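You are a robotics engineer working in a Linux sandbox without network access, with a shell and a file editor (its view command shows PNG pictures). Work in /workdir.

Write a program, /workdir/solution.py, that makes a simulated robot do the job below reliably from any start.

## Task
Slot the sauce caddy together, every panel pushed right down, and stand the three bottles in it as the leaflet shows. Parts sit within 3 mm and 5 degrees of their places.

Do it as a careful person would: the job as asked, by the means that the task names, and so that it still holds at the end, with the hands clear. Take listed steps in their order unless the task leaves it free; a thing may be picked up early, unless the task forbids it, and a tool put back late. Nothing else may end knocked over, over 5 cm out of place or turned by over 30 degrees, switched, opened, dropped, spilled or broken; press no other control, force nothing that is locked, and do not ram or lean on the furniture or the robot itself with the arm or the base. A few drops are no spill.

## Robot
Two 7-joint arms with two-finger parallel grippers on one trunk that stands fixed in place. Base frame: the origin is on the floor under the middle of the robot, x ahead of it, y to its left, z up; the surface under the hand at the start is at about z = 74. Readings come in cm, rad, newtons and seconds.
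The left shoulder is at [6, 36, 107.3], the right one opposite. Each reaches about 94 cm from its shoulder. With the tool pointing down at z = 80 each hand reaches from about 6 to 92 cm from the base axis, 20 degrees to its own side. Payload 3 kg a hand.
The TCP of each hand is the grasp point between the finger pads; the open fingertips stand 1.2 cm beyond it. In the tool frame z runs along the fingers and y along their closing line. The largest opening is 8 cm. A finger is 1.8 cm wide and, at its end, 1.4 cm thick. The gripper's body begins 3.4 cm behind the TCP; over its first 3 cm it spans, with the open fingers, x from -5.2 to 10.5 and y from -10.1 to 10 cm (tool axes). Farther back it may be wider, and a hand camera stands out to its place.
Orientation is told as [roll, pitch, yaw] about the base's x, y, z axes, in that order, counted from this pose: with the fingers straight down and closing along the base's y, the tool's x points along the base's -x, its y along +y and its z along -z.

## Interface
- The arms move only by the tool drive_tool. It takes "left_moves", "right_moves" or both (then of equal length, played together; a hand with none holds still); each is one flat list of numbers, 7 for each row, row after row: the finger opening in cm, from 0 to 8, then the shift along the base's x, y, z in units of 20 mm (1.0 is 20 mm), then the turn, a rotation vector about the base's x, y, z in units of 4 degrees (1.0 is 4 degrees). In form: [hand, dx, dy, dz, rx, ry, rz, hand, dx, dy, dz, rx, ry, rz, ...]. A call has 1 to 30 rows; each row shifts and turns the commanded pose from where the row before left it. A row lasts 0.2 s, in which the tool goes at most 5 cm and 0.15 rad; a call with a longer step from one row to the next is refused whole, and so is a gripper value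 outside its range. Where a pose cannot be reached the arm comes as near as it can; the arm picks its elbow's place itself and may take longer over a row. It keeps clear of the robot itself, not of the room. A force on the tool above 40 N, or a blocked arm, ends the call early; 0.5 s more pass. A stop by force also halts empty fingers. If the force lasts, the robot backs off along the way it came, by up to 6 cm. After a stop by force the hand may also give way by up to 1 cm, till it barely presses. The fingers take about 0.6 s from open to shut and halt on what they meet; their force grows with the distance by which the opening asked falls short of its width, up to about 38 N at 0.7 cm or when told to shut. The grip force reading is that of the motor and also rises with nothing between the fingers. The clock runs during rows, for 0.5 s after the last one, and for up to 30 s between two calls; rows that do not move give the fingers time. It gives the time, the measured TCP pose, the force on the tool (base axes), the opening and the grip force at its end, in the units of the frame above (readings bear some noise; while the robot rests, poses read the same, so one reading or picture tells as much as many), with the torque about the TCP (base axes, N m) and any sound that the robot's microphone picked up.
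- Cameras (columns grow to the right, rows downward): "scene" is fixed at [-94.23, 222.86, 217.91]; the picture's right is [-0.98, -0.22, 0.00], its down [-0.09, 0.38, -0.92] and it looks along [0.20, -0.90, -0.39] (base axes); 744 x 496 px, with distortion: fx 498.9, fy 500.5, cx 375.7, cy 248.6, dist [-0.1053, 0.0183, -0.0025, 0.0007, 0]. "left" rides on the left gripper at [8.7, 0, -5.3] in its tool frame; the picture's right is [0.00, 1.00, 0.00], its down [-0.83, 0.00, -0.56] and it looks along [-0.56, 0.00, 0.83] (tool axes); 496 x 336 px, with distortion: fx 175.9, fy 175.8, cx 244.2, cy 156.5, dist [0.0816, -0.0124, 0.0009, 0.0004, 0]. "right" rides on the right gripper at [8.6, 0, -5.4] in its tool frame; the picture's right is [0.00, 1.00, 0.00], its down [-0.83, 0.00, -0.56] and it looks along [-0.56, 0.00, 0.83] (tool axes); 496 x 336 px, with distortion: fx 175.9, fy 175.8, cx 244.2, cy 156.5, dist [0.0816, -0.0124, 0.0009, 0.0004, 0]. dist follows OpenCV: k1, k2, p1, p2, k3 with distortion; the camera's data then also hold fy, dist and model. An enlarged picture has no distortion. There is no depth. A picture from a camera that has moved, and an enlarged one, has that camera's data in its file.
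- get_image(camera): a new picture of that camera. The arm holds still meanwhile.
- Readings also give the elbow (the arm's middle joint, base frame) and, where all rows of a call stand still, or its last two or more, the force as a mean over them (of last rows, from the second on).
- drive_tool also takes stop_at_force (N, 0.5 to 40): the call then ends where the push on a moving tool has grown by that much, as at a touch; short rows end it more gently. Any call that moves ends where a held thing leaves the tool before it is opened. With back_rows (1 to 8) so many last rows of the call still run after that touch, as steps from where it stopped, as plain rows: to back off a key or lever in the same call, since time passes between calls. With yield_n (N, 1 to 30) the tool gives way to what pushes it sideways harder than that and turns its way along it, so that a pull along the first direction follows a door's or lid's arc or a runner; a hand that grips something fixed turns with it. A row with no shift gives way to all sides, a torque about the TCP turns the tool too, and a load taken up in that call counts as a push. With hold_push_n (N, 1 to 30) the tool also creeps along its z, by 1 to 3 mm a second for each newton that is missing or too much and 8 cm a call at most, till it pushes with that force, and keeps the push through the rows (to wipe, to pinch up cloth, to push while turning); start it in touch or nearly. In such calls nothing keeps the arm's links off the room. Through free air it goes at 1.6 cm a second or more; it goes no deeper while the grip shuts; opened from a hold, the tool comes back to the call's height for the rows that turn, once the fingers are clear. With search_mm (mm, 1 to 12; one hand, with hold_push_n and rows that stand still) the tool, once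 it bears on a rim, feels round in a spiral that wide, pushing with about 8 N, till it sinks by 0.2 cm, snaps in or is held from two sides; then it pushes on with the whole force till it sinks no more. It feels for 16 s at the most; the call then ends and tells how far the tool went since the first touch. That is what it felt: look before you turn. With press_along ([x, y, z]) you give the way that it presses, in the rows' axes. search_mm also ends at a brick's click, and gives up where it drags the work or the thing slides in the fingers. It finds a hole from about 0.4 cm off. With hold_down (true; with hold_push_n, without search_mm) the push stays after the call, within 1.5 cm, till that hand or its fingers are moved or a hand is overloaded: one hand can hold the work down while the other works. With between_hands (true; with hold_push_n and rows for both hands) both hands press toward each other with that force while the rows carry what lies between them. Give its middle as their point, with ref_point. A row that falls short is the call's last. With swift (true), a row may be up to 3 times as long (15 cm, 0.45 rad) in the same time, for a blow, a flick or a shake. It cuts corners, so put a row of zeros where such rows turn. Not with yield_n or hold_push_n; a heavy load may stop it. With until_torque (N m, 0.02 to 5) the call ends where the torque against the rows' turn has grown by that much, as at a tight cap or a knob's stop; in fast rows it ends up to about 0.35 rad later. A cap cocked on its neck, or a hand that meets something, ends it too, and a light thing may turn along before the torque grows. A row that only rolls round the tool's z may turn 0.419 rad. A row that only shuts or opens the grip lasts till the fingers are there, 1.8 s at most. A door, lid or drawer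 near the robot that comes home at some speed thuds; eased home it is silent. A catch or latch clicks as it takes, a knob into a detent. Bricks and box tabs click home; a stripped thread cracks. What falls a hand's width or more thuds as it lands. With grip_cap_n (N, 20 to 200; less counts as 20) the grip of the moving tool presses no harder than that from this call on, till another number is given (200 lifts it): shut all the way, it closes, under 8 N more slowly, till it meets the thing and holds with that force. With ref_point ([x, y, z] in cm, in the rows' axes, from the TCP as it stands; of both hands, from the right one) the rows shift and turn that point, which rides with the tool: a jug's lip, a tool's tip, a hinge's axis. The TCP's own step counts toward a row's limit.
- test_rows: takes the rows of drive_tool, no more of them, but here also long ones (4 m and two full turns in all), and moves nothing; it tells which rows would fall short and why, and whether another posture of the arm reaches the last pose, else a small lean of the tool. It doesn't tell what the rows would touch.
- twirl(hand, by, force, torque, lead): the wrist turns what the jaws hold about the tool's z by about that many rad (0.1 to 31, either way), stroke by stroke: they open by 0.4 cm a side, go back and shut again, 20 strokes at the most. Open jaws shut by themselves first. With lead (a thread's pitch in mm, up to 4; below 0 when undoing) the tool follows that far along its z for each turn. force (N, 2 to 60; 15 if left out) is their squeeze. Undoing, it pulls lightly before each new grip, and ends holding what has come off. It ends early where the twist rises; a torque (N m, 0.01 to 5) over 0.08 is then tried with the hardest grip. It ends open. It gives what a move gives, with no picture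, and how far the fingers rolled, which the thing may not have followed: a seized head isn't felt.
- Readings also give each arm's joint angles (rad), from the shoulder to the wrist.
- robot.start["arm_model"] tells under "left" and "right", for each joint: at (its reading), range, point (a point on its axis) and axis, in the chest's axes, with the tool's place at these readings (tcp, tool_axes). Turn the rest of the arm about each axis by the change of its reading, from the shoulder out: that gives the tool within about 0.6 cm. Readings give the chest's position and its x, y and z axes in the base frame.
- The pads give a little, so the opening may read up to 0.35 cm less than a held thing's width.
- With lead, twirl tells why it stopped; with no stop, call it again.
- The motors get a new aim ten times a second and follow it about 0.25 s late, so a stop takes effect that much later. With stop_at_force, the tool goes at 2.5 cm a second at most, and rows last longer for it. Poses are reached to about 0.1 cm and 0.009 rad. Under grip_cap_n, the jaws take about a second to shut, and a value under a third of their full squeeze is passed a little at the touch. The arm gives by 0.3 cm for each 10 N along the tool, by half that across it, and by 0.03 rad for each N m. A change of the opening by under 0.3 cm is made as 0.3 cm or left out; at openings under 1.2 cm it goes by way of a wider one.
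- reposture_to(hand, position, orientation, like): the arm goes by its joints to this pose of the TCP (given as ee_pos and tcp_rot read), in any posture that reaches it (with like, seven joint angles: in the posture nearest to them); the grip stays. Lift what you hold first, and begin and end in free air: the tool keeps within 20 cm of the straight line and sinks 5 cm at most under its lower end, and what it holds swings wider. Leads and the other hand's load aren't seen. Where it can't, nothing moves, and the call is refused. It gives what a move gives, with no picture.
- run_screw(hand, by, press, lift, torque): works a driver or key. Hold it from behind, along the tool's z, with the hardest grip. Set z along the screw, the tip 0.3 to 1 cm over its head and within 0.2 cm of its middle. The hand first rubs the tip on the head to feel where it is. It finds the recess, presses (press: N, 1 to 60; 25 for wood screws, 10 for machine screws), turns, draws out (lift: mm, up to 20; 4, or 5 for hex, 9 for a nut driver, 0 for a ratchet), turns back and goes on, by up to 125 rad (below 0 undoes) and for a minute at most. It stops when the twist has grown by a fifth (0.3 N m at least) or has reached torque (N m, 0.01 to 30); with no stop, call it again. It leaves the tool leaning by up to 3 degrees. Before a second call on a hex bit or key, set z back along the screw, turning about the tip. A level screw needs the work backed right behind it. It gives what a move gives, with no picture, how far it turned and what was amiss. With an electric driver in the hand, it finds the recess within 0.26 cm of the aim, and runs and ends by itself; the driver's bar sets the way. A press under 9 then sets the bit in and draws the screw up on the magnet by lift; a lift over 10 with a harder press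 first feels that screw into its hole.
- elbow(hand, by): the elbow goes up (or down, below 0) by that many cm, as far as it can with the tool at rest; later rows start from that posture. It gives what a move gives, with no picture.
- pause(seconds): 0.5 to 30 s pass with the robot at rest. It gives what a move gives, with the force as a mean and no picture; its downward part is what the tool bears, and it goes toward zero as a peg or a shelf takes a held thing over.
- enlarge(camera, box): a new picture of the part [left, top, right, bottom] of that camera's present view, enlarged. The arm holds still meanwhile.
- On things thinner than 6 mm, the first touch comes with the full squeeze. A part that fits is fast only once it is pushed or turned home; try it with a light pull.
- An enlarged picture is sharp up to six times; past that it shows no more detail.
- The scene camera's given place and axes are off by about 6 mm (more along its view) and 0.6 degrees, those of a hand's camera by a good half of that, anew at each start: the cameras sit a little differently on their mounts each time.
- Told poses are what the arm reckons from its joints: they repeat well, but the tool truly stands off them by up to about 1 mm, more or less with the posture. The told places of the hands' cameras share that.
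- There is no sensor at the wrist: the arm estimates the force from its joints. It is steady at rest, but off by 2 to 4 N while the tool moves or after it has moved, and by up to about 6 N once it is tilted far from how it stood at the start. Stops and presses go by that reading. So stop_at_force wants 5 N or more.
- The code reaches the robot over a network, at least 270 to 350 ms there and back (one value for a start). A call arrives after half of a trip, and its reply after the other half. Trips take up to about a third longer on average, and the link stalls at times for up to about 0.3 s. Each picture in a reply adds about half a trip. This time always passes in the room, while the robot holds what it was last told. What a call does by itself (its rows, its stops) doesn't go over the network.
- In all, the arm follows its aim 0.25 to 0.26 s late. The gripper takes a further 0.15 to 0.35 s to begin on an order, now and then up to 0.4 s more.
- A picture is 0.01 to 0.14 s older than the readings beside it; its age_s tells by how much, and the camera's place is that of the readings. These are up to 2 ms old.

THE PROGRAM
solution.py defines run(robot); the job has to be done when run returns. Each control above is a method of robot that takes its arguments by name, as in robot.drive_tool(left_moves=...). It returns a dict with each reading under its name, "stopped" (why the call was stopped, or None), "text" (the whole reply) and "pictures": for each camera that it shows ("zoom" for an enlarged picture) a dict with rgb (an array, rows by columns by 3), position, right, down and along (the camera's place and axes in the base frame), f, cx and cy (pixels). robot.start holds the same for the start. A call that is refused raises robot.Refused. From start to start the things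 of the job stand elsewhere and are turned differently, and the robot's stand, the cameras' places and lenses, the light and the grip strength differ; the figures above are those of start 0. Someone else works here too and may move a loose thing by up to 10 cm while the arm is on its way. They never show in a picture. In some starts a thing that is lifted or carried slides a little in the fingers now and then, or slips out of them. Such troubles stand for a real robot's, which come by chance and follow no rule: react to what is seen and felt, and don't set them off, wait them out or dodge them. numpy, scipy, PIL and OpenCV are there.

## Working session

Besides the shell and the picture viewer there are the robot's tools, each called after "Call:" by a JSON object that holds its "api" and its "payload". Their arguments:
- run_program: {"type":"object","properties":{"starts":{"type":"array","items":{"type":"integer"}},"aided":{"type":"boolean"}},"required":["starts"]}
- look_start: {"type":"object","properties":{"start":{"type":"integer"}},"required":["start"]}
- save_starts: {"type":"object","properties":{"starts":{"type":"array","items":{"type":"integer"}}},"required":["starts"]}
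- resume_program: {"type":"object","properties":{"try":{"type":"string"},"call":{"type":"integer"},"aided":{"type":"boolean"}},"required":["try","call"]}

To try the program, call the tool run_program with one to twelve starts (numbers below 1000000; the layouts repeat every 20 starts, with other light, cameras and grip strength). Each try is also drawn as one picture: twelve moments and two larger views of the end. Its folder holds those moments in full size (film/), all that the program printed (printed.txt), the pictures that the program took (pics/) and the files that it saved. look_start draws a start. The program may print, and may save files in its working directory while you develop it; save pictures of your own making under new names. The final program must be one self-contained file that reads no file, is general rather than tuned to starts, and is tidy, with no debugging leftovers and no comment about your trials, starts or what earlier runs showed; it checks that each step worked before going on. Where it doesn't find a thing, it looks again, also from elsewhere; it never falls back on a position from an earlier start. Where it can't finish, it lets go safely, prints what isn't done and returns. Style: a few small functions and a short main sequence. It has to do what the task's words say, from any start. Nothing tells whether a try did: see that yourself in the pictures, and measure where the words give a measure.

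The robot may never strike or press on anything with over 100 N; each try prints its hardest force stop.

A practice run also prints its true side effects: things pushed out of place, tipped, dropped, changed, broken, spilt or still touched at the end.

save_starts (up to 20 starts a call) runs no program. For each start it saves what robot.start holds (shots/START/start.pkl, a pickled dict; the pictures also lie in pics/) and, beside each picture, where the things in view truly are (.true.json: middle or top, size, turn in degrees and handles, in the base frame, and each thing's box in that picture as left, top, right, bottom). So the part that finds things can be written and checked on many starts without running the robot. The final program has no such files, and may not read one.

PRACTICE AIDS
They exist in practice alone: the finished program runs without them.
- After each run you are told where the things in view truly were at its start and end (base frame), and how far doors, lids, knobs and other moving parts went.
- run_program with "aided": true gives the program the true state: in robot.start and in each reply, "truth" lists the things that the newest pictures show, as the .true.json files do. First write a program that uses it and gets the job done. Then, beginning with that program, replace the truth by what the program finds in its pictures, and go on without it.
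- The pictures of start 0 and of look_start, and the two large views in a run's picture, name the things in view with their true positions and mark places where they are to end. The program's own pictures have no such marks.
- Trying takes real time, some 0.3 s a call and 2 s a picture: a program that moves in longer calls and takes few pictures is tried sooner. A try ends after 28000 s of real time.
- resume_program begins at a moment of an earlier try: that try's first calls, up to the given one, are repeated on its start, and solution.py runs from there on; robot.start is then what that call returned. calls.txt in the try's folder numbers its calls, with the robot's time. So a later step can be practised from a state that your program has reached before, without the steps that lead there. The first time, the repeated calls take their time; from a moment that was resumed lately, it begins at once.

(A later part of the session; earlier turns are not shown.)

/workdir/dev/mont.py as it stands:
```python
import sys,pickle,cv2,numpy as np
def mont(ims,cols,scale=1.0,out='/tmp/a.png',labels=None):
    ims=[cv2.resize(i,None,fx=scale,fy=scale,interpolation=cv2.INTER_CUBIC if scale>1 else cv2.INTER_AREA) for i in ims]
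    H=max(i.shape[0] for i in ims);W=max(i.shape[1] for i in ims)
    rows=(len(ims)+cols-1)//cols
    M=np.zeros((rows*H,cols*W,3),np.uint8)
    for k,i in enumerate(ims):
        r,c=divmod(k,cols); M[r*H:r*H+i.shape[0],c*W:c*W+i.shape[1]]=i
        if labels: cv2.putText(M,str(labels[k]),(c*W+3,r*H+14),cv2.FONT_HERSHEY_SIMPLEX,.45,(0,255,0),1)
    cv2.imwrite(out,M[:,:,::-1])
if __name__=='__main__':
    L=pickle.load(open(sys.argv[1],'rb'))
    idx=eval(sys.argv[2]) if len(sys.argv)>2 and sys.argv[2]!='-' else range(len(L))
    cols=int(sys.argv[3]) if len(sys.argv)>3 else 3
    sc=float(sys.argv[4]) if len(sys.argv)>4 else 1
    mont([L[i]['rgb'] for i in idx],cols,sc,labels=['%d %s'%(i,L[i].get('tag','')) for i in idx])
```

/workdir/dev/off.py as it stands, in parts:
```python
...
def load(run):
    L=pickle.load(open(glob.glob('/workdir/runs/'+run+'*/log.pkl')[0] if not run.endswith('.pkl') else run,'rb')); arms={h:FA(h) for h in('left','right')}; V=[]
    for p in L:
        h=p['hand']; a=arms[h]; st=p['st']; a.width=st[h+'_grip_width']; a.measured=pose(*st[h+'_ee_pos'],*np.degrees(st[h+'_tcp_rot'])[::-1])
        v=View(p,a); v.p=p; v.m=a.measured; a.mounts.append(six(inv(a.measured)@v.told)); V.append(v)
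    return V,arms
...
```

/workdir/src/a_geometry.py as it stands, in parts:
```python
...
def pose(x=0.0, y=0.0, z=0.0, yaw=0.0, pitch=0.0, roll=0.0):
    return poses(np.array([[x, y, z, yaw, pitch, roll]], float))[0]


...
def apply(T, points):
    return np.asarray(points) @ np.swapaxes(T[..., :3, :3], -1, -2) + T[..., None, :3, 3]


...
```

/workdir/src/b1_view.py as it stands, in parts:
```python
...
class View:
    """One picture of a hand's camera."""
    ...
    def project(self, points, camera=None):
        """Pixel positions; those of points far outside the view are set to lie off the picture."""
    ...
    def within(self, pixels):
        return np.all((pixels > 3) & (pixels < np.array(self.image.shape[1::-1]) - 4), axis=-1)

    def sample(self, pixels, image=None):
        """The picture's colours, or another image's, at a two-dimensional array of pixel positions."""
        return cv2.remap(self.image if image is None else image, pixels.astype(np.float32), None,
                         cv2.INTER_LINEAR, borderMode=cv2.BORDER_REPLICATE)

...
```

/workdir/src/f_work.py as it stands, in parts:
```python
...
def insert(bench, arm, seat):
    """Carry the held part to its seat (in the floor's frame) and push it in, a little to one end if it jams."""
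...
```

View /tmp/a.png

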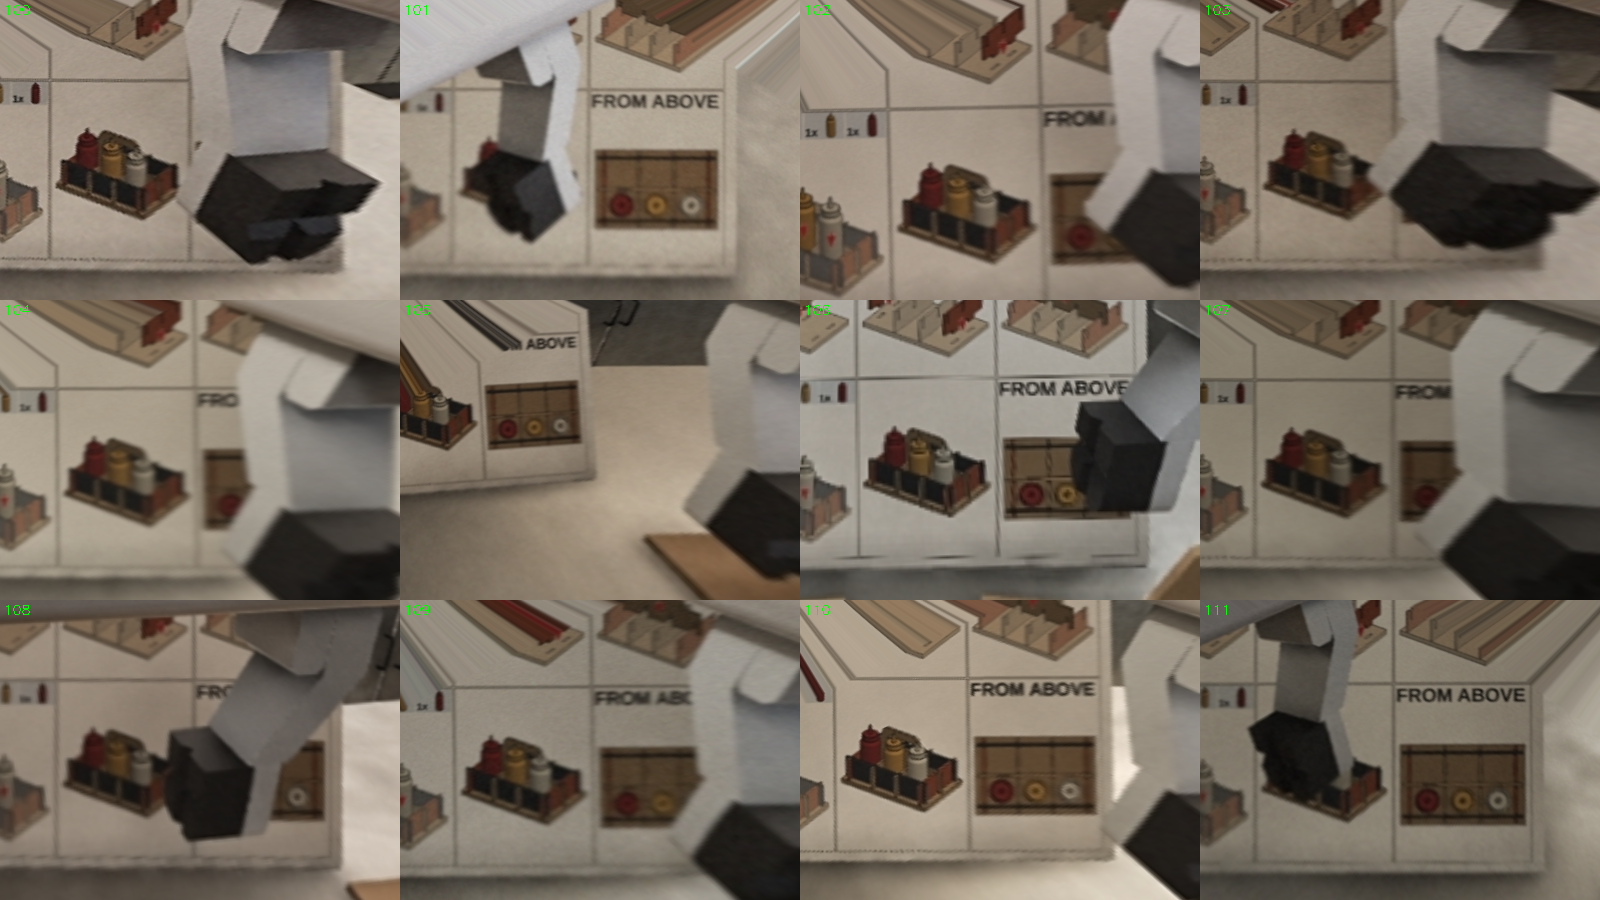

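```bash
cd /workdir && cat > /tmp/fl.py <<'EOF'
exec(open('/workdir/dev/full.py').read())
import json
class A: width=8; camera_error=np.eye(4)
ims=[];labels=[]
for n,(x,y,yaw) in {100:(63,-.6,14),102:(59.9,9,-2),105:(58.5,-1.3,-177),103:(65.6,-1.9,-90)}.items():
    u,v=np.meshgrid(np.linspace(-14,14,392),np.linspace(10,-10,280)); G=apply(pose(x,y,75.4,yaw),np.dstack([u,v,0*u]).reshape(-1,3)).reshape(280,392,3)
    C=[]
    for f in sorted(glob.glob('/workdir/runs/043_start%d/pics/*.json'%n))[:24]:
        if 'scene' in f: continue
        p=json.load(open(f)); p['rgb']=cv2.imread(f[:-4]+'png')[:,:,::-1].copy(); w=View(p,A); px=w.project(G[::20,::20])
        if w.within(px).all(): C.append(w.sample(w.project(G),p['rgb']))
    ims.append(np.median(C,0).astype(np.uint8)); labels.append(n)
mont(ims,4,1,'/tmp/b.png',labels=labels)
EOF
python3 /tmp/fl.py; for n in 105 110; do echo $n; ls runs/043_start$n/pics | grep png | sed 's/.png//; s/_left/l/; s/_right/r/' | tr '\n' ' '; echo; done; head -12 runs/043_start105/calls.txt
```

```text
105
000l 000r 000_scene 004r 008r 012r 016r 019r 023r 026r 030r 034r 038r 043l 047l 051l 055l 058l 062l 065l 069l 072l 076l 080l 082l 088l 100l 103l 106l 110l 113l 116l 120l 122l 128l 131l 133l 150l 153l 158l 161l 164l 179l 182l 187l 190l 193l 208l 210l 215l 219l 221l 239r 241r 246r 249r 251r 263r 265r 271r 275r 277r 292r 294r 300r 303r 305r 321l 323l 329l 332l 334l 340l 343l 346l 348l 353l 356l 358l 365l 367l 370l 372l 377l 381l 383l 389l 391l 393l 395l 397l 400l 
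110
000l 000r 000_scene 004r 008r 012r 016r 019r 023r 026r 030r 034r 037r 042l 046l 050l 054l 057l 061l 064l 068l 071l 075l 079l 081l 087l 091l 093l 116l 118l 124l 127l 129l 145l 148l 153l 157l 159l 175l 177l 182l 193l 196l 200l 203l 206l 209l 214l 216l 221l 224l 228l 230r 232r 240r 246r 249r 270r 272r 278r 281r 284r 295r 297r 303r 306r 308r 326r 328r 334r 337r 339r 356l 358l 363l 367l 369l 375l 377l 380l 382l 388l 391l 393l 399l 401l 405l 407l 413l 416l 418l 424l 427l 429l 431l 433l 435l 
1 2.1 s drive_tool
2 2.4 s test_rows
3 4.7 s drive_tool
4 5.0 s get_image
5 5.5 s test_rows
6 7.7 s drive_tool
7 8.1 s get_image
8 12.4 s test_rows
9 14.7 s drive_tool
10 15.0 s get_image
11 15.5 s test_rows
12 19.1 s drive_tool
```

View /tmp/b.png

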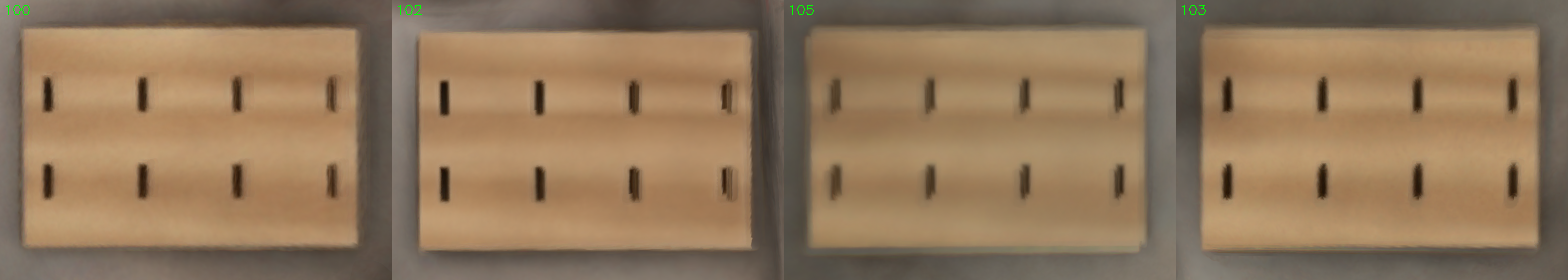

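```bash
cd /workdir && cat > dev/pm.py <<'EOF'
# pm.py RUN:NAME ... : montage of a run's saved pictures
import sys,glob,cv2; sys.path.insert(0,'/workdir/dev')
from mont import mont
ims=[];lab=[]
for a in sys.argv[3:]:
    r,ks=a.split(':')
    for k in ks.split(','):
        ims.append(cv2.imread(glob.glob(f'/workdir/runs/{r}/pics/{int(k):03d}_*.png')[0])[:,:,::-1]); lab.append(r[-3:]+' '+k)
mont(ims,int(sys.argv[1]),float(sys.argv[2]),labels=lab)
EOF
python3 dev/pm.py 4 0.8 043_start105:88,100,103,120 043_start110:182,193,196,216
```

```text
(no output)
```

View /tmp/a.png

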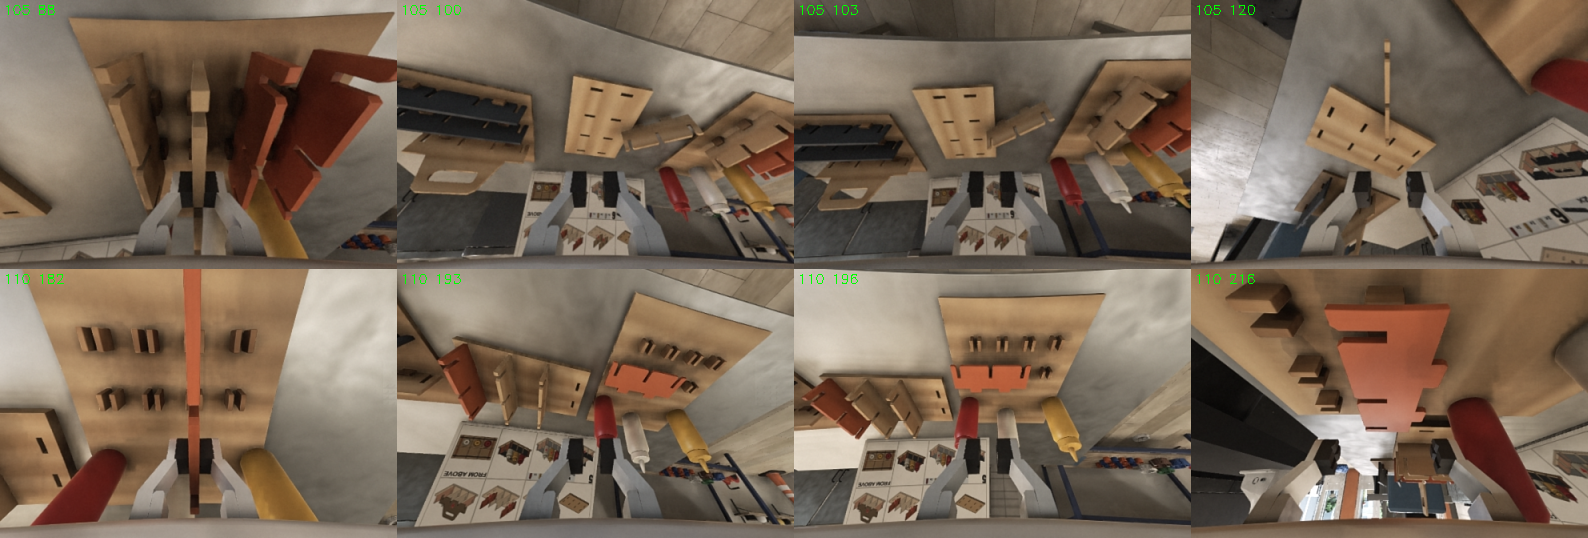

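Call:
{"api": "run_program", "payload": {"starts": [112,113,114,115,116,117,118,119,120,122,123,126], "aided": false}}

```text
start 112: the program ran to its end; ended at 962 s after 469 calls; force stops 0; side effects: none; picture: runs/044_start112/film.png
truly, at the start (base frame, cm): caddy floor middle [53.3, 5.6, 74.7], turned -88.0 degrees; end panel middle [43.6, 40.1, 78.2], turned -88.0 degrees; divider panel middle [43.9, 31.0, 78.2], turned -88.0 degrees; divider panel middle [44.1, 26.4, 78.2], turned -88.0 degrees; end panel middle [43.8, 35.5, 78.2], turned -88.0 degrees; side rail middle [42.5, -21.3, 77.7], turned -89.0 degrees; side rail middle [48.5, -21.1, 77.7], turned -89.0 degrees; handle panel middle [56.5, -21.0, 81.5], turned -89.0 degrees; ketchup bottle middle [57.5, 24.1, 82.1], turned 111.0 degrees; mustard bottle middle [53.5, 54.9, 76.4], turned -178.0 degrees; mayonnaise bottle middle [61.3, 33.9, 82.1], turned -88.0 degrees; caddy rail board middle [52.5, -21.1, 75.2], turned -89.0 degrees; caddy divider board middle [50.3, 33.5, 75.4], turned -88.0 degrees; sauce caddy leaflet middle [85.0, 9.4, 87.3], turned -89.0 degrees
truly, at the end (base frame, cm): caddy floor middle [53.5, 5.7, 74.7], turned -88.0 degrees; end panel middle [53.9, -4.5, 77.6], turned -87.0 degrees; divider panel middle [53.6, 2.3, 77.6], turned -87.0 degrees; divider panel middle [53.3, 9.1, 77.6], turned -87.0 degrees; end panel middle [53.0, 15.9, 77.6], turned -87.0 degrees; side rail middle [59.6, 6.0, 78.2], turned -88.0 degrees; side rail middle [47.2, 5.4, 78.2], turned -88.0 degrees; handle panel middle [53.5, 5.7, 82.0], turned -88.0 degrees; ketchup bottle middle [50.0, 12.4, 82.6], turned 67.0 degrees; mustard bottle middle [50.4,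 5.4, 82.6], turned 53.0 degrees; mayonnaise bottle middle [50.5, -1.1, 82.6], turned -144.0 degrees; dehumidifier fan middle [63.0, -74.0, 91.0], turned to -0.0 degrees (shut 0.0, open 360.0); caddy divider board middle [50.4, 33.8, 75.4], turned -89.0 degrees; caddy rail board middle [52.2, -21.1, 75.2], turned -89.0 degrees
truly, parts that move: dehumidifier fan turns from 0 (shut) to 360 (open) degrees: -0 at the start, -0 to -0 on the way, -0 at the end
Setback: the left hand was stopped on its way.
Setback: the left hand was stopped on its way.
The caddy is together and the bottles stand in it.

start 113: the program ran to its end; ended at 905 s after 438 calls; force stops 2, the hardest at 40 N; side effects: none; picture: runs/044_start113/film.png
truly, at the start (base frame, cm): caddy floor middle [54.9, -4.0, 74.7], turned 87.0 degrees; end panel middle [43.5, 30.9, 78.2], turned -90.0 degrees; divider panel middle [43.5, 21.7, 78.2], turned -90.0 degrees; divider panel middle [43.5, 17.1, 78.2], turned -90.0 degrees; end panel middle [43.5, 26.3, 78.2], turned -90.0 degrees; side rail middle [40.0, -30.6, 77.7], turned -114.0 degrees; side rail middle [45.5, -33.0, 77.7], turned -114.0 degrees; handle panel middle [52.8, -36.3, 81.5], turned -114.0 degrees; ketchup bottle middle [58.0, 15.8, 82.1], turned -122.0 degrees; mustard bottle middle [55.0, 46.3, 76.4], turned 1.0 degrees; mayonnaise bottle middle [61.0, 24.0, 82.1], turned -90.0 degrees; caddy divider board middle [50.0, 24.0, 75.4], turned -90.0 degrees; sauce caddy leaflet middle [79.0, -3.9, 87.3], turned -93.0 degrees; caddy rail board middle [49.1, -34.7, 75.2], turned -114.0 degrees
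truly, at the end (base frame, cm): caddy floor middle [54.9, -4.0, 74.7], turned 87.0 degrees; end panel middle [54.3, -14.2, 77.6], turned -93.0 degrees; divider panel middle [55.1, -0.6, 77.6], turned -93.0 degrees; divider panel middle [54.7, -7.4, 77.6], turned -93.0 degrees; end panel middle [55.5, 6.2, 77.6], turned -93.0 degrees; side rail middle [61.0, -4.3, 78.2], turned 87.0 degrees; side rail middle [48.6, -3.7, 78.2], turned -93.0 degrees; handle panel middle [54.8, -4.0, 82.0], turned -93.0 degrees; ketchup bottle middle [52.1, 2.9, 82.6], turned -80.0 degrees; mustard bottle middle [51.8, -3.9, 82.6], turned 135.0 degrees; mayonnaise bottle middle [51.3, -10.7, 82.6], turned -136.0 degrees; caddy rail board middle [48.9, -34.5, 75.2], turned -114.0 degrees; dehumidifier fan middle [63.0, -84.0, 91.0], turned to -0.0 degrees (shut 0.0, open 360.0); caddy divider board middle [50.0, 24.2, 75.4], turned -91.0 degrees
truly, parts that move: pie box front wall turns from 90 (shut) to 0 (open) degrees: 0 at the start, 0 to 0 on the way, 0 at the end; dehumidifier fan turns from 0 (shut) to 360 (open) degrees: -0 at the start, -0 to -0 on the way, -0 at the end
Setback: the left hand was stopped on its way.
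Setback: the mayonnaise bottle stands 3 mm off its place.
The caddy is together and the bottles stand in it.

start 114: the program ran to its end; ended at 713 s after 358 calls; force stops 0; side effects: none; picture: runs/044_start114/film.png
truly, at the start (base frame, cm): caddy floor middle [57.5, -0.2, 74.7], turned 176.0 degrees; end panel middle [47.8, 34.6, 78.2], turned -91.0 degrees; divider panel middle [47.7, 25.4, 78.2], turned -91.0 degrees; divider panel middle [47.6, 20.8, 78.2], turned -91.0 degrees; end panel middle [47.8, 30.0, 78.2], turned -91.0 degrees; side rail middle [47.3, -26.8, 77.7], turned -93.0 degrees; side rail middle [53.3, -27.1, 77.7], turned -93.0 degrees; handle panel middle [61.3, -27.6, 81.5], turned -93.0 degrees; ketchup bottle middle [64.9, 16.9, 82.1], turned 143.0 degrees; mustard bottle middle [69.5, 38.8, 82.1], turned -172.0 degrees; mayonnaise bottle middle [65.2, 27.5, 82.1], turned -91.0 degrees; caddy divider board middle [54.2, 27.6, 75.4], turned -91.0 degrees; caddy rail board middle [57.3, -27.3, 75.2], turned -93.0 degrees; sauce caddy leaflet middle [90.1, 6.0, 87.3], turned -90.0 degrees
truly, at the end (base frame, cm): caddy floor middle [57.1, -0.2, 74.7], turned 176.0 degrees; end panel middle [67.3, -0.9, 77.6], turned 176.0 degrees; divider panel middle [53.7, 0.0, 77.6], turned 177.0 degrees; divider panel middle [60.5, -0.5, 77.6], turned 177.0 degrees; end panel middle [46.9, 0.4, 77.6], turned 177.0 degrees; side rail middle [57.5, 5.9, 78.2], turned 176.0 degrees; side rail middle [56.7, -6.5, 78.2], turned 176.0 degrees; handle panel middle [57.1, -0.2, 82.0], turned 176.0 degrees; ketchup bottle middle [50.1, -2.9, 82.6], turned 77.0 degrees; mustard bottle middle [56.9, -3.5, 82.6], turned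 123.0 degrees; mayonnaise bottle middle [63.7, -3.7, 82.6], turned -64.0 degrees; caddy divider board middle [54.3, 27.8, 75.4], turned -91.0 degrees; dehumidifier fan middle [68.0, -79.0, 91.0], turned to -0.0 degrees (shut 0.0, open 360.0); caddy rail board middle [57.3, -27.3, 75.2], turned -93.0 degrees
truly, parts that move: dehumidifier fan turns from 0 (shut) to 360 (open) degrees: -0 at the start, -0 to -0 on the way, -0 at the end
Setback: the ketchup bottle stands 2 mm off its place.
The caddy is together and the bottles stand in it.

start 115: the program ran to its end; ended at 973 s after 477 calls; force stops 0; side effects: none; picture: runs/044_start115/film.png
truly, at the start (base frame, cm): caddy floor middle [58.9, -6.2, 74.7], turned -100.0 degrees; end panel middle [48.5, 30.9, 78.2], turned -90.0 degrees; divider panel middle [48.5, 21.7, 78.2], turned -90.0 degrees; divider panel middle [48.5, 17.1, 78.2], turned -90.0 degrees; end panel middle [48.5, 26.3, 78.2], turned -90.0 degrees; side rail middle [49.2, -35.7, 77.7], turned -89.0 degrees; side rail middle [55.2, -35.6, 77.7], turned -89.0 degrees; handle panel middle [63.2, -35.4, 81.5], turned -89.0 degrees; ketchup bottle middle [62.1, 14.2, 82.1], turned -46.0 degrees; mustard bottle middle [80.5, 41.3, 76.4], turned -61.0 degrees; mayonnaise bottle middle [66.0, 24.0, 82.1], turned -90.0 degrees; caddy divider board middle [55.0, 24.0, 75.4], turned -90.0 degrees; caddy rail board middle [59.2, -35.5, 75.2], turned -89.0 degrees; sauce caddy leaflet middle [87.5, -4.1, 87.3], turned -89.0 degrees
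truly, at the end (base frame, cm): caddy floor middle [59.1, -6.0, 74.7], turned -100.0 degrees; end panel middle [60.9, 4.0, 77.6], turned -100.0 degrees; divider panel middle [59.7, -2.7, 77.6], turned -100.0 degrees; divider panel middle [58.5, -9.4, 77.6], turned -100.0 degrees; end panel middle [57.3, -16.1, 77.6], turned -100.0 degrees; side rail middle [65.2, -7.1, 78.2], turned -100.0 degrees; side rail middle [53.0, -4.9, 78.2], turned -100.0 degrees; handle panel middle [59.1, -6.0, 82.0], turned -100.0 degrees; ketchup bottle middle [57.1, 1.3, 82.6], turned -8.0 degrees; mustard bottle middle [56.1, -5.6, 82.6], turned 52.0 degrees; mayonnaise bottle middle [54.7, -12.1, 82.6], turned -134.0 degrees; caddy rail board middle [59.0, -35.5, 75.2], turned -89.0 degrees; caddy divider board middle [55.0, 24.5, 75.4], turned -91.0 degrees; dehumidifier fan middle [68.0, -84.0, 91.0], turned to -0.0 degrees (shut 0.0, open 360.0)
truly, parts that move: dehumidifier fan turns from 0 (shut) to 360 (open) degrees: -0 at the start, -0 to -0 on the way, -0 at the end
Setback: the mustard bottle is no longer where it was.
Setback: the mustard bottle stands 4 mm off its place.
Setback: the mustard bottle stands 2 mm off its place.
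Setback: the mayonnaise bottle stands 3 mm off its place.
The caddy is together and the bottles stand in it.

start 116: the program ran to its end; ended at 969 s after 475 calls; force stops 1, the hardest at 40 N; side effects: none; picture: runs/044_start116/film.png
truly, at the start (base frame, cm): caddy floor middle [49.8, -14.1, 74.7], turned -99.0 degrees; end panel middle [36.9, 20.4, 78.2], turned -88.0 degrees; divider panel middle [37.1, 11.2, 78.2], turned -88.0 degrees; divider panel middle [37.2, 6.6, 78.2], turned -88.0 degrees; end panel middle [37.0, 15.8, 78.2], turned -88.0 degrees; side rail middle [36.4, -41.6, 77.7], turned -90.0 degrees; side rail middle [42.4, -41.6, 77.7], turned -90.0 degrees; handle panel middle [50.4, -41.6, 81.5], turned -90.0 degrees; ketchup bottle middle [58.4, 4.3, 82.1], turned 178.0 degrees; mustard bottle middle [69.3, 25.9, 76.4], turned 92.0 degrees; mayonnaise bottle middle [54.5, 13.9, 82.1], turned -88.0 degrees; sauce caddy leaflet middle [75.2, -13.5, 87.3], turned -91.0 degrees; caddy rail board middle [46.4, -41.6, 75.2], turned -90.0 degrees; caddy divider board middle [43.5, 13.6, 75.4], turned -88.0 degrees
truly, at the end (base frame, cm): caddy floor middle [49.8, -14.0, 74.7], turned -99.0 degrees; end panel middle [48.1, -24.0, 77.6], turned -99.0 degrees; divider panel middle [50.3, -10.6, 77.6], turned -99.0 degrees; divider panel middle [49.2, -17.3, 77.6], turned -99.0 degrees; end panel middle [51.4, -3.9, 77.6], turned -99.0 degrees; side rail middle [55.9, -14.9, 78.2], turned -99.0 degrees; side rail middle [43.6, -13.0, 78.2], turned -99.0 degrees; handle panel middle [49.8, -13.9, 82.0], turned -99.0 degrees; ketchup bottle middle [47.7, -6.6, 82.6], turned -133.0 degrees; mustard bottle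 middle [46.8, -13.6, 82.6], turned 128.0 degrees; mayonnaise bottle middle [45.6, -20.1, 82.6], turned -148.0 degrees; caddy rail board middle [46.2, -41.6, 75.2], turned -90.0 degrees
Setback: the left hand was stopped on its way.
Setback: the left hand does not get where it should.
Setback: the left hand does not get where it should.
Setback: the mustard bottle stands 3 mm off its place.
The caddy is together and the bottles stand in it.

start 117: the program ran to its end; ended at 740 s after 337 calls; force stops 0; side effects: none; picture: runs/044_start117/film.png
truly, at the start (base frame, cm): caddy floor middle [54.1, -12.3, 74.7], turned -13.0 degrees; end panel middle [48.5, 33.0, 78.2], turned -91.0 degrees; divider panel middle [48.3, 23.8, 78.2], turned -91.0 degrees; divider panel middle [48.2, 19.2, 78.2], turned -91.0 degrees; end panel middle [48.4, 28.4, 78.2], turned -91.0 degrees; side rail middle [51.6, -41.1, 77.7], turned -86.0 degrees; side rail middle [57.6, -40.7, 77.7], turned -86.0 degrees; handle panel middle [65.6, -40.2, 81.5], turned -86.0 degrees; ketchup bottle middle [65.3, 15.1, 82.1], turned 26.0 degrees; mustard bottle middle [68.0, 33.7, 82.1], turned 80.0 degrees; mayonnaise bottle middle [65.9, 25.7, 82.1], turned -91.0 degrees; caddy divider board middle [54.9, 26.0, 75.4], turned -91.0 degrees; caddy rail board middle [61.6, -40.5, 75.2], turned -86.0 degrees; sauce caddy leaflet middle [90.4, 0.7, 87.3], turned -88.0 degrees
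truly, at the end (base frame, cm): caddy floor middle [54.0, -12.6, 74.7], turned -14.0 degrees; end panel middle [63.9, -15.0, 77.6], turned 167.0 degrees; divider panel middle [57.3, -13.4, 77.6], turned 167.0 degrees; divider panel middle [50.7, -11.8, 77.6], turned 167.0 degrees; end panel middle [44.1, -10.2, 77.6], turned 167.0 degrees; side rail middle [55.4, -6.6, 78.2], turned 166.0 degrees; side rail middle [52.6, -18.7, 78.2], turned -14.0 degrees; handle panel middle [54.0, -12.6, 82.0], turned 166.0 degrees; ketchup bottle middle [46.6, -14.0, 82.6], turned -32.0 degrees; mustard bottle middle [53.2, -15.6, 82.6], turned 20.0 degrees; mayonnaise bottle middle [59.9, -17.2, 82.6], turned -74.0 degrees; caddy rail board middle [61.6, -40.5, 75.2], turned -86.0 degrees; caddy divider board middle [54.9, 26.0, 75.4], turned -91.0 degrees
truly, parts that move: dehumidifier fan turns from 0 (shut) to 360 (open) degrees: -0 at the start, -0 to -0 on the way, -0 at the end
The caddy is together and the bottles stand in it.

start 118: the program ran to its end; ended at 793 s after 371 calls; force stops 0; side effects: none; picture: runs/044_start118/film.png
truly, at the start (base frame, cm): caddy floor middle [68.9, -16.1, 74.7], turned -86.0 degrees; end panel middle [56.2, 21.4, 78.2], turned -92.0 degrees; divider panel middle [55.8, 12.2, 78.2], turned -92.0 degrees; divider panel middle [55.7, 7.6, 78.2], turned -92.0 degrees; end panel middle [56.0, 16.8, 78.2], turned -92.0 degrees; side rail middle [57.3, -45.7, 77.7], turned -94.0 degrees; side rail middle [63.3, -46.1, 77.7], turned -94.0 degrees; handle panel middle [71.2, -46.7, 81.5], turned -94.0 degrees; ketchup bottle middle [77.7, 6.0, 82.1], turned -91.0 degrees; mustard bottle middle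 [74.2, 24.5, 82.1], turned -13.0 degrees; mayonnaise bottle middle [73.4, 13.8, 82.1], turned -92.0 degrees; caddy divider board middle [62.4, 14.2, 75.4], turned -92.0 degrees; caddy rail board middle [67.3, -46.4, 75.2], turned -94.0 degrees
truly, at the end (base frame, cm): caddy floor middle [63.3, -15.9, 74.7], turned -85.0 degrees; end panel middle [62.6, -5.8, 77.6], turned -86.0 degrees; divider panel middle [63.6, -19.3, 77.6], turned -86.0 degrees; divider panel middle [63.1, -12.5, 77.6], turned -86.0 degrees; end panel middle [64.2, -26.1, 77.6], turned -86.0 degrees; side rail middle [69.5, -15.5, 78.2], turned -86.0 degrees; side rail middle [57.1, -16.4, 78.2], turned -85.0 degrees; handle panel middle [63.3, -16.0, 82.0], turned -85.0 degrees; ketchup bottle middle [59.8, -9.4, 82.6], turned -143.0 degrees; mustard bottle middle [60.2, -16.3, 82.6], turned 26.0 degrees; mayonnaise bottle middle [60.9, -23.0, 82.6], turned -139.0 degrees; caddy rail board middle [67.2, -46.4, 75.2], turned -94.0 degrees
truly, parts that move: dehumidifier fan turns from 0 (shut) to 360 (open) degrees: -0 at the start, -0 to -0 on the way, -0 at the end
Setback: the right hand was stopped on its way.
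The caddy is together and the bottles stand in it.

start 119: the program ran to its end; ended at 725 s after 354 calls; force stops 1, the hardest at 40 N; side effects: none; picture: runs/044_start119/film.png
truly, at the start (base frame, cm): caddy floor middle [57.9, -11.9, 74.7], turned -78.0 degrees; end panel middle [47.2, 24.6, 78.2], turned -86.0 degrees; divider panel middle [47.8, 15.5, 78.2], turned -86.0 degrees; divider panel middle [48.2, 10.9, 78.2], turned -86.0 degrees; end panel middle [47.5, 20.1, 78.2], turned -86.0 degrees; side rail middle [46.8, -40.9, 77.7], turned -86.0 degrees; side rail middle [52.8, -40.5, 77.7], turned -86.0 degrees; handle panel middle [60.7, -40.0, 81.5], turned -86.0 degrees; ketchup bottle middle [65.7, 11.6, 82.1], turned -86.0 degrees; mustard bottle middle [63.4, 28.1, 82.1], turned -66.0 degrees; mayonnaise bottle middle [65.1, 19.0, 82.1], turned -86.0 degrees; caddy divider board middle [54.2, 18.2, 75.4], turned -86.0 degrees; caddy rail board middle [56.8, -40.3, 75.2], turned -86.0 degrees; sauce caddy leaflet middle [86.3, -8.6, 87.3], turned -89.0 degrees
truly, at the end (base frame, cm): caddy floor middle [58.0, -11.8, 74.7], turned -78.0 degrees; end panel middle [60.1, -21.8, 77.6], turned -78.0 degrees; divider panel middle [57.3, -8.4, 77.6], turned -78.0 degrees; divider panel middle [58.7, -15.1, 77.6], turned -78.0 degrees; end panel middle [56.0, -1.8, 77.6], turned -78.0 degrees; side rail middle [64.1, -10.5, 78.2], turned -78.0 degrees; side rail middle [51.9, -13.0, 78.2], turned -78.0 degrees; handle panel middle [58.0, -11.8, 82.0], turned -78.0 degrees; ketchup bottle middle [53.4, -5.8, 82.6], turned -137.0 degrees; mustard bottle middle [55.0, -12.4, 82.6], turned -23.0 degrees; mayonnaise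 bottle middle [56.3, -19.1, 82.6], turned -120.0 degrees; caddy rail board middle [56.6, -40.3, 75.2], turned -86.0 degrees
truly, parts that move: dehumidifier fan turns from 0 (shut) to 360 (open) degrees: -0 at the start, -0 to -0 on the way, -0 at the end
Setback: the ketchup bottle stands 3 mm off its place.
The caddy is together and the bottles stand in it.

start 120: the program ran to its end; ended at 890 s after 419 calls; force stops 0; side effects: none; picture: runs/044_start120/film.png
truly, at the start (base frame, cm): caddy floor middle [63.0, -0.6, 74.7], turned 14.0 degrees; end panel middle [51.0, 32.4, 78.2], turned -86.0 degrees; divider panel middle [51.6, 23.2, 78.2], turned -86.0 degrees; divider panel middle [51.9, 18.6, 78.2], turned -86.0 degrees; end panel middle [51.3, 27.8, 78.2], turned -86.0 degrees; side rail middle [50.6, -29.5, 77.7], turned -117.0 degrees; side rail middle [56.0, -32.2, 77.7], turned -117.0 degrees; handle panel middle [63.1, -35.8, 81.5], turned -117.0 degrees; ketchup bottle middle [66.9, 17.2, 82.1], turned 51.0 degrees; mustard bottle middle [71.0, 49.0, 76.4], turned 5.0 degrees; mayonnaise bottle middle [68.9, 26.6, 82.1], turned -86.0 degrees; caddy divider board middle [58.0, 25.9, 75.4], turned -86.0 degrees; caddy rail board middle [59.5, -34.0, 75.2], turned -117.0 degrees; sauce caddy leaflet middle [91.3, -6.9, 87.3], turned -97.0 degrees
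truly, at the end (base frame, cm): caddy floor middle [63.1, -0.9, 74.7], turned 14.0 degrees; end panel middle [53.3, -3.4, 77.6], turned -166.0 degrees; divider panel middle [59.9, -1.7, 77.6], turned -166.0 degrees; divider panel middle [66.4, 0.0, 77.6], turned -166.0 degrees; end panel middle [73.0, 1.7, 77.6], turned -166.0 degrees; side rail middle [64.7, -6.9, 78.2], turned -166.0 degrees; side rail middle [61.6, 5.2, 78.2], turned -166.0 degrees; handle panel middle [63.2, -0.9, 82.0], turned -166.0 degrees; ketchup bottle middle [69.1, 3.9, 82.6], turned 20.0 degrees; mustard bottle middle [62.4, 2.2, 82.6], turned -178.0 degrees; mayonnaise bottle middle [55.7, 0.5, 82.6], turned 16.0 degrees; caddy rail board middle [59.6, -34.0, 75.2], turned -117.0 degrees; caddy divider board middle [58.0, 25.4, 75.4], turned -85.0 degrees; dehumidifier fan middle [73.0, -79.0, 91.0], turned to -0.0 degrees (shut 0.0, open 360.0)
truly, parts that move: dehumidifier fan turns from 0 (shut) to 360 (open) degrees: -0 at the start, -0 to -0 on the way, -0 at the end
Setback: the mayonnaise bottle stands 2 mm off its place.
The caddy is together and the bottles stand in it.

start 122: the program ran to its end; ended at 1028 s after 503 calls; force stops 0; side effects: none; picture: runs/044_start122/film.png
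truly, at the start (base frame, cm): caddy floor middle [59.9, 9.0, 74.7], turned -2.0 degrees; end panel middle [46.6, 41.0, 78.2], turned -89.0 degrees; divider panel middle [46.8, 31.8, 78.2], turned -89.0 degrees; divider panel middle [47.0, 27.2, 78.2], turned -89.0 degrees; end panel middle [46.7, 36.4, 78.2], turned -89.0 degrees; side rail middle [47.5, -26.3, 77.7], turned -94.0 degrees; side rail middle [53.4, -26.7, 77.7], turned -94.0 degrees; handle panel middle [61.4, -27.3, 81.5], turned -94.0 degrees; ketchup bottle middle [63.9, 24.1, 82.1], turned -99.0 degrees; mustard bottle middle [52.5, 56.3, 76.4], turned -176.0 degrees; mayonnaise bottle middle [64.3, 34.6, 82.1], turned -89.0 degrees; caddy divider board middle [53.3, 34.3, 75.4], turned -89.0 degrees; sauce caddy leaflet middle [84.0, 8.5, 87.3], turned -88.0 degrees; caddy rail board middle [57.4, -27.0, 75.2], turned -94.0 degrees
truly, at the end (base frame, cm): caddy floor middle [57.2, 9.0, 74.7], turned -2.0 degrees; end panel middle [67.4, 8.6, 77.6], turned 178.0 degrees; divider panel middle [60.6, 8.9, 77.6], turned 178.0 degrees; divider panel middle [53.8, 9.1, 77.6], turned 178.0 degrees; end panel middle [47.0, 9.4, 77.6], turned 178.0 degrees; side rail middle [57.4, 15.2, 78.2], turned 178.0 degrees; side rail middle [57.0, 2.8, 78.2], turned 178.0 degrees; handle panel middle [57.2, 9.0, 82.0], turned 178.0 degrees; ketchup bottle middle [50.4, 6.1, 82.6], turned -161.0 degrees; mustard bottle middle [57.1, 5.7, 82.6], turned -111.0 degrees; mayonnaise bottle middle [63.8, 5.7, 82.6], turned -61.0 degrees; dehumidifier fan middle [68.0, -74.0, 91.0], turned to -0.0 degrees (shut 0.0, open 360.0); caddy divider board middle [53.2, 34.1, 75.4], turned -88.0 degrees; caddy rail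 board middle [57.6, -27.0, 75.2], turned -94.0 degrees
truly, parts that move: dehumidifier fan turns from 0 (shut) to 360 (open) degrees: -0 at the start, -0 to -0 on the way, -0 at the end
Setback: the left hand was stopped on its way.
Setback: the ketchup bottle stands 3 mm off its place.
Setback: the left hand was stopped on its way.
Setback: the mustard bottle stands 2 mm off its place.
The caddy is together and the bottles stand in it.

start 123: the program ran to its end; ended at 1202 s after 579 calls; force stops 1, the hardest at 40 N; side effects: none; picture: runs/044_start123/film.png
truly, at the start (base frame, cm): caddy floor middle [65.6, -1.9, 74.7], turned -90.0 degrees; end panel middle [51.3, 33.7, 78.2], turned -90.0 degrees; divider panel middle [51.3, 24.5, 78.2], turned -90.0 degrees; divider panel middle [51.3, 19.9, 78.2], turned -90.0 degrees; end panel middle [51.3, 29.1, 78.2], turned -90.0 degrees; side rail middle [51.6, -31.3, 77.7], turned -90.0 degrees; side rail middle [57.6, -31.2, 77.7], turned -90.0 degrees; handle panel middle [65.6, -31.2, 81.5], turned -90.0 degrees; ketchup bottle middle [68.7, 19.2, 82.1], turned -90.0 degrees; mustard bottle middle [65.2, 48.4, 76.4], turned 2.0 degrees; mayonnaise bottle middle [68.8, 26.7, 82.1], turned -90.0 degrees; caddy rail board middle [61.6, -31.2, 75.2], turned -90.0 degrees; caddy divider board middle [57.8, 26.8, 75.4], turned -90.0 degrees; sauce caddy leaflet middle [90.0, -7.2, 87.3], turned -87.0 degrees
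truly, at the end (base frame, cm): caddy floor middle [65.7, -2.0, 74.7], turned -90.0 degrees; end panel middle [65.6, -12.2, 77.6], turned -90.0 degrees; divider panel middle [65.7, 1.4, 77.6], turned -90.0 degrees; divider panel middle [65.7, -5.4, 77.6], turned -90.0 degrees; end panel middle [65.7, 8.2, 77.7], turned -90.0 degrees; side rail middle [71.9, -2.0, 78.2], turned -90.0 degrees; side rail middle [59.5, -2.0, 78.2], turned -90.0 degrees; handle panel middle [65.7, -2.0, 82.0], turned -90.0 degrees; ketchup bottle middle [62.7, 4.7, 82.6], turned -18.0 degrees; mustard bottle middle [62.7, -1.9, 82.6], turned -13.0 degrees; mayonnaise bottle middle [62.5, -8.8, 82.6], turned -150.0 degrees; caddy rail board middle [61.4, -31.2, 75.2], turned -90.0 degrees; caddy divider board middle [57.8, 26.8, 75.4], turned -90.0 degrees; dehumidifier fan middle [73.0, -79.0, 91.0], turned to -0.0 degrees (shut 0.0, open 360.0)
truly, parts that move: dehumidifier fan turns from 0 (shut) to 360 (open) degrees: -0 at the start, -0 to -0 on the way, -0 at the end
Setback: the left hand was stopped on its way.
Setback: the right hand was stopped on its way.
Setback: the ketchup bottle stands 2 mm off its place.
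Setback: the left hand was stopped on its way.
Setback: the mustard bottle stands 3 mm off its place.
Setback: the mustard bottle stands 2 mm off its place.
Setback: the ketchup bottle stands 3 mm off its place.
The caddy is together and the bottles stand in it.

start 126: the program ran to its end; ended at 719 s after 333 calls; force stops 0; side effects: none; picture: runs/044_start126/film.png
truly, at the start (base frame, cm): caddy floor middle [69.6, -5.3, 74.7], turned -178.0 degrees; end panel middle [57.4, 33.3, 78.2], turned -97.0 degrees; divider panel middle [56.3, 24.1, 78.2], turned -97.0 degrees; divider panel middle [55.8, 19.6, 78.2], turned -97.0 degrees; end panel middle [56.8, 28.7, 78.2], turned -97.0 degrees; side rail middle [57.1, -29.4, 77.7], turned -101.0 degrees; side rail middle [63.0, -30.6, 77.7], turned -101.0 degrees; handle panel middle [70.9, -32.1, 81.5], turned -101.0 degrees; ketchup bottle middle [70.7, 15.1, 82.1], turned 54.0 degrees; mustard bottle middle [72.9, 34.7, 82.1], turned 89.0 degrees; mayonnaise bottle middle [74.0, 24.4, 82.1], turned -97.0 degrees; caddy divider board middle [63.0, 25.7, 75.4], turned -97.0 degrees; caddy rail board middle [66.9, -31.3, 75.2], turned -101.0 degrees; sauce caddy leaflet middle [95.2, -13.8, 87.3], turned -93.0 degrees
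truly, at the end (base frame, cm): caddy floor middle [67.9, -5.8, 74.7], turned -178.0 degrees; end panel middle [78.0, -5.4, 77.6], turned -177.0 degrees; divider panel middle [64.4, -6.0, 77.6], turned -177.0 degrees; divider panel middle [71.2, -5.7, 77.6], turned -177.0 degrees; end panel middle [57.7, -6.3, 77.6], turned -177.0 degrees; side rail middle [68.2, -12.0, 78.2], turned -177.0 degrees; side rail middle [67.6, 0.4, 78.2], turned -177.0 degrees; handle panel middle [67.9, -5.8, 82.0], turned -178.0 degrees; ketchup bottle middle [74.6, -2.3, 82.6], turned 25.0 degrees; mustard bottle middle [67.7, -2.9, 82.6], turned 33.0 degrees; mayonnaise bottle middle [60.9, -3.0, 82.6], turned -66.0 degrees; caddy rail board middle [66.9, -31.3, 75.2], turned -101.0 degrees
The caddy is together and the bottles stand in it.
```

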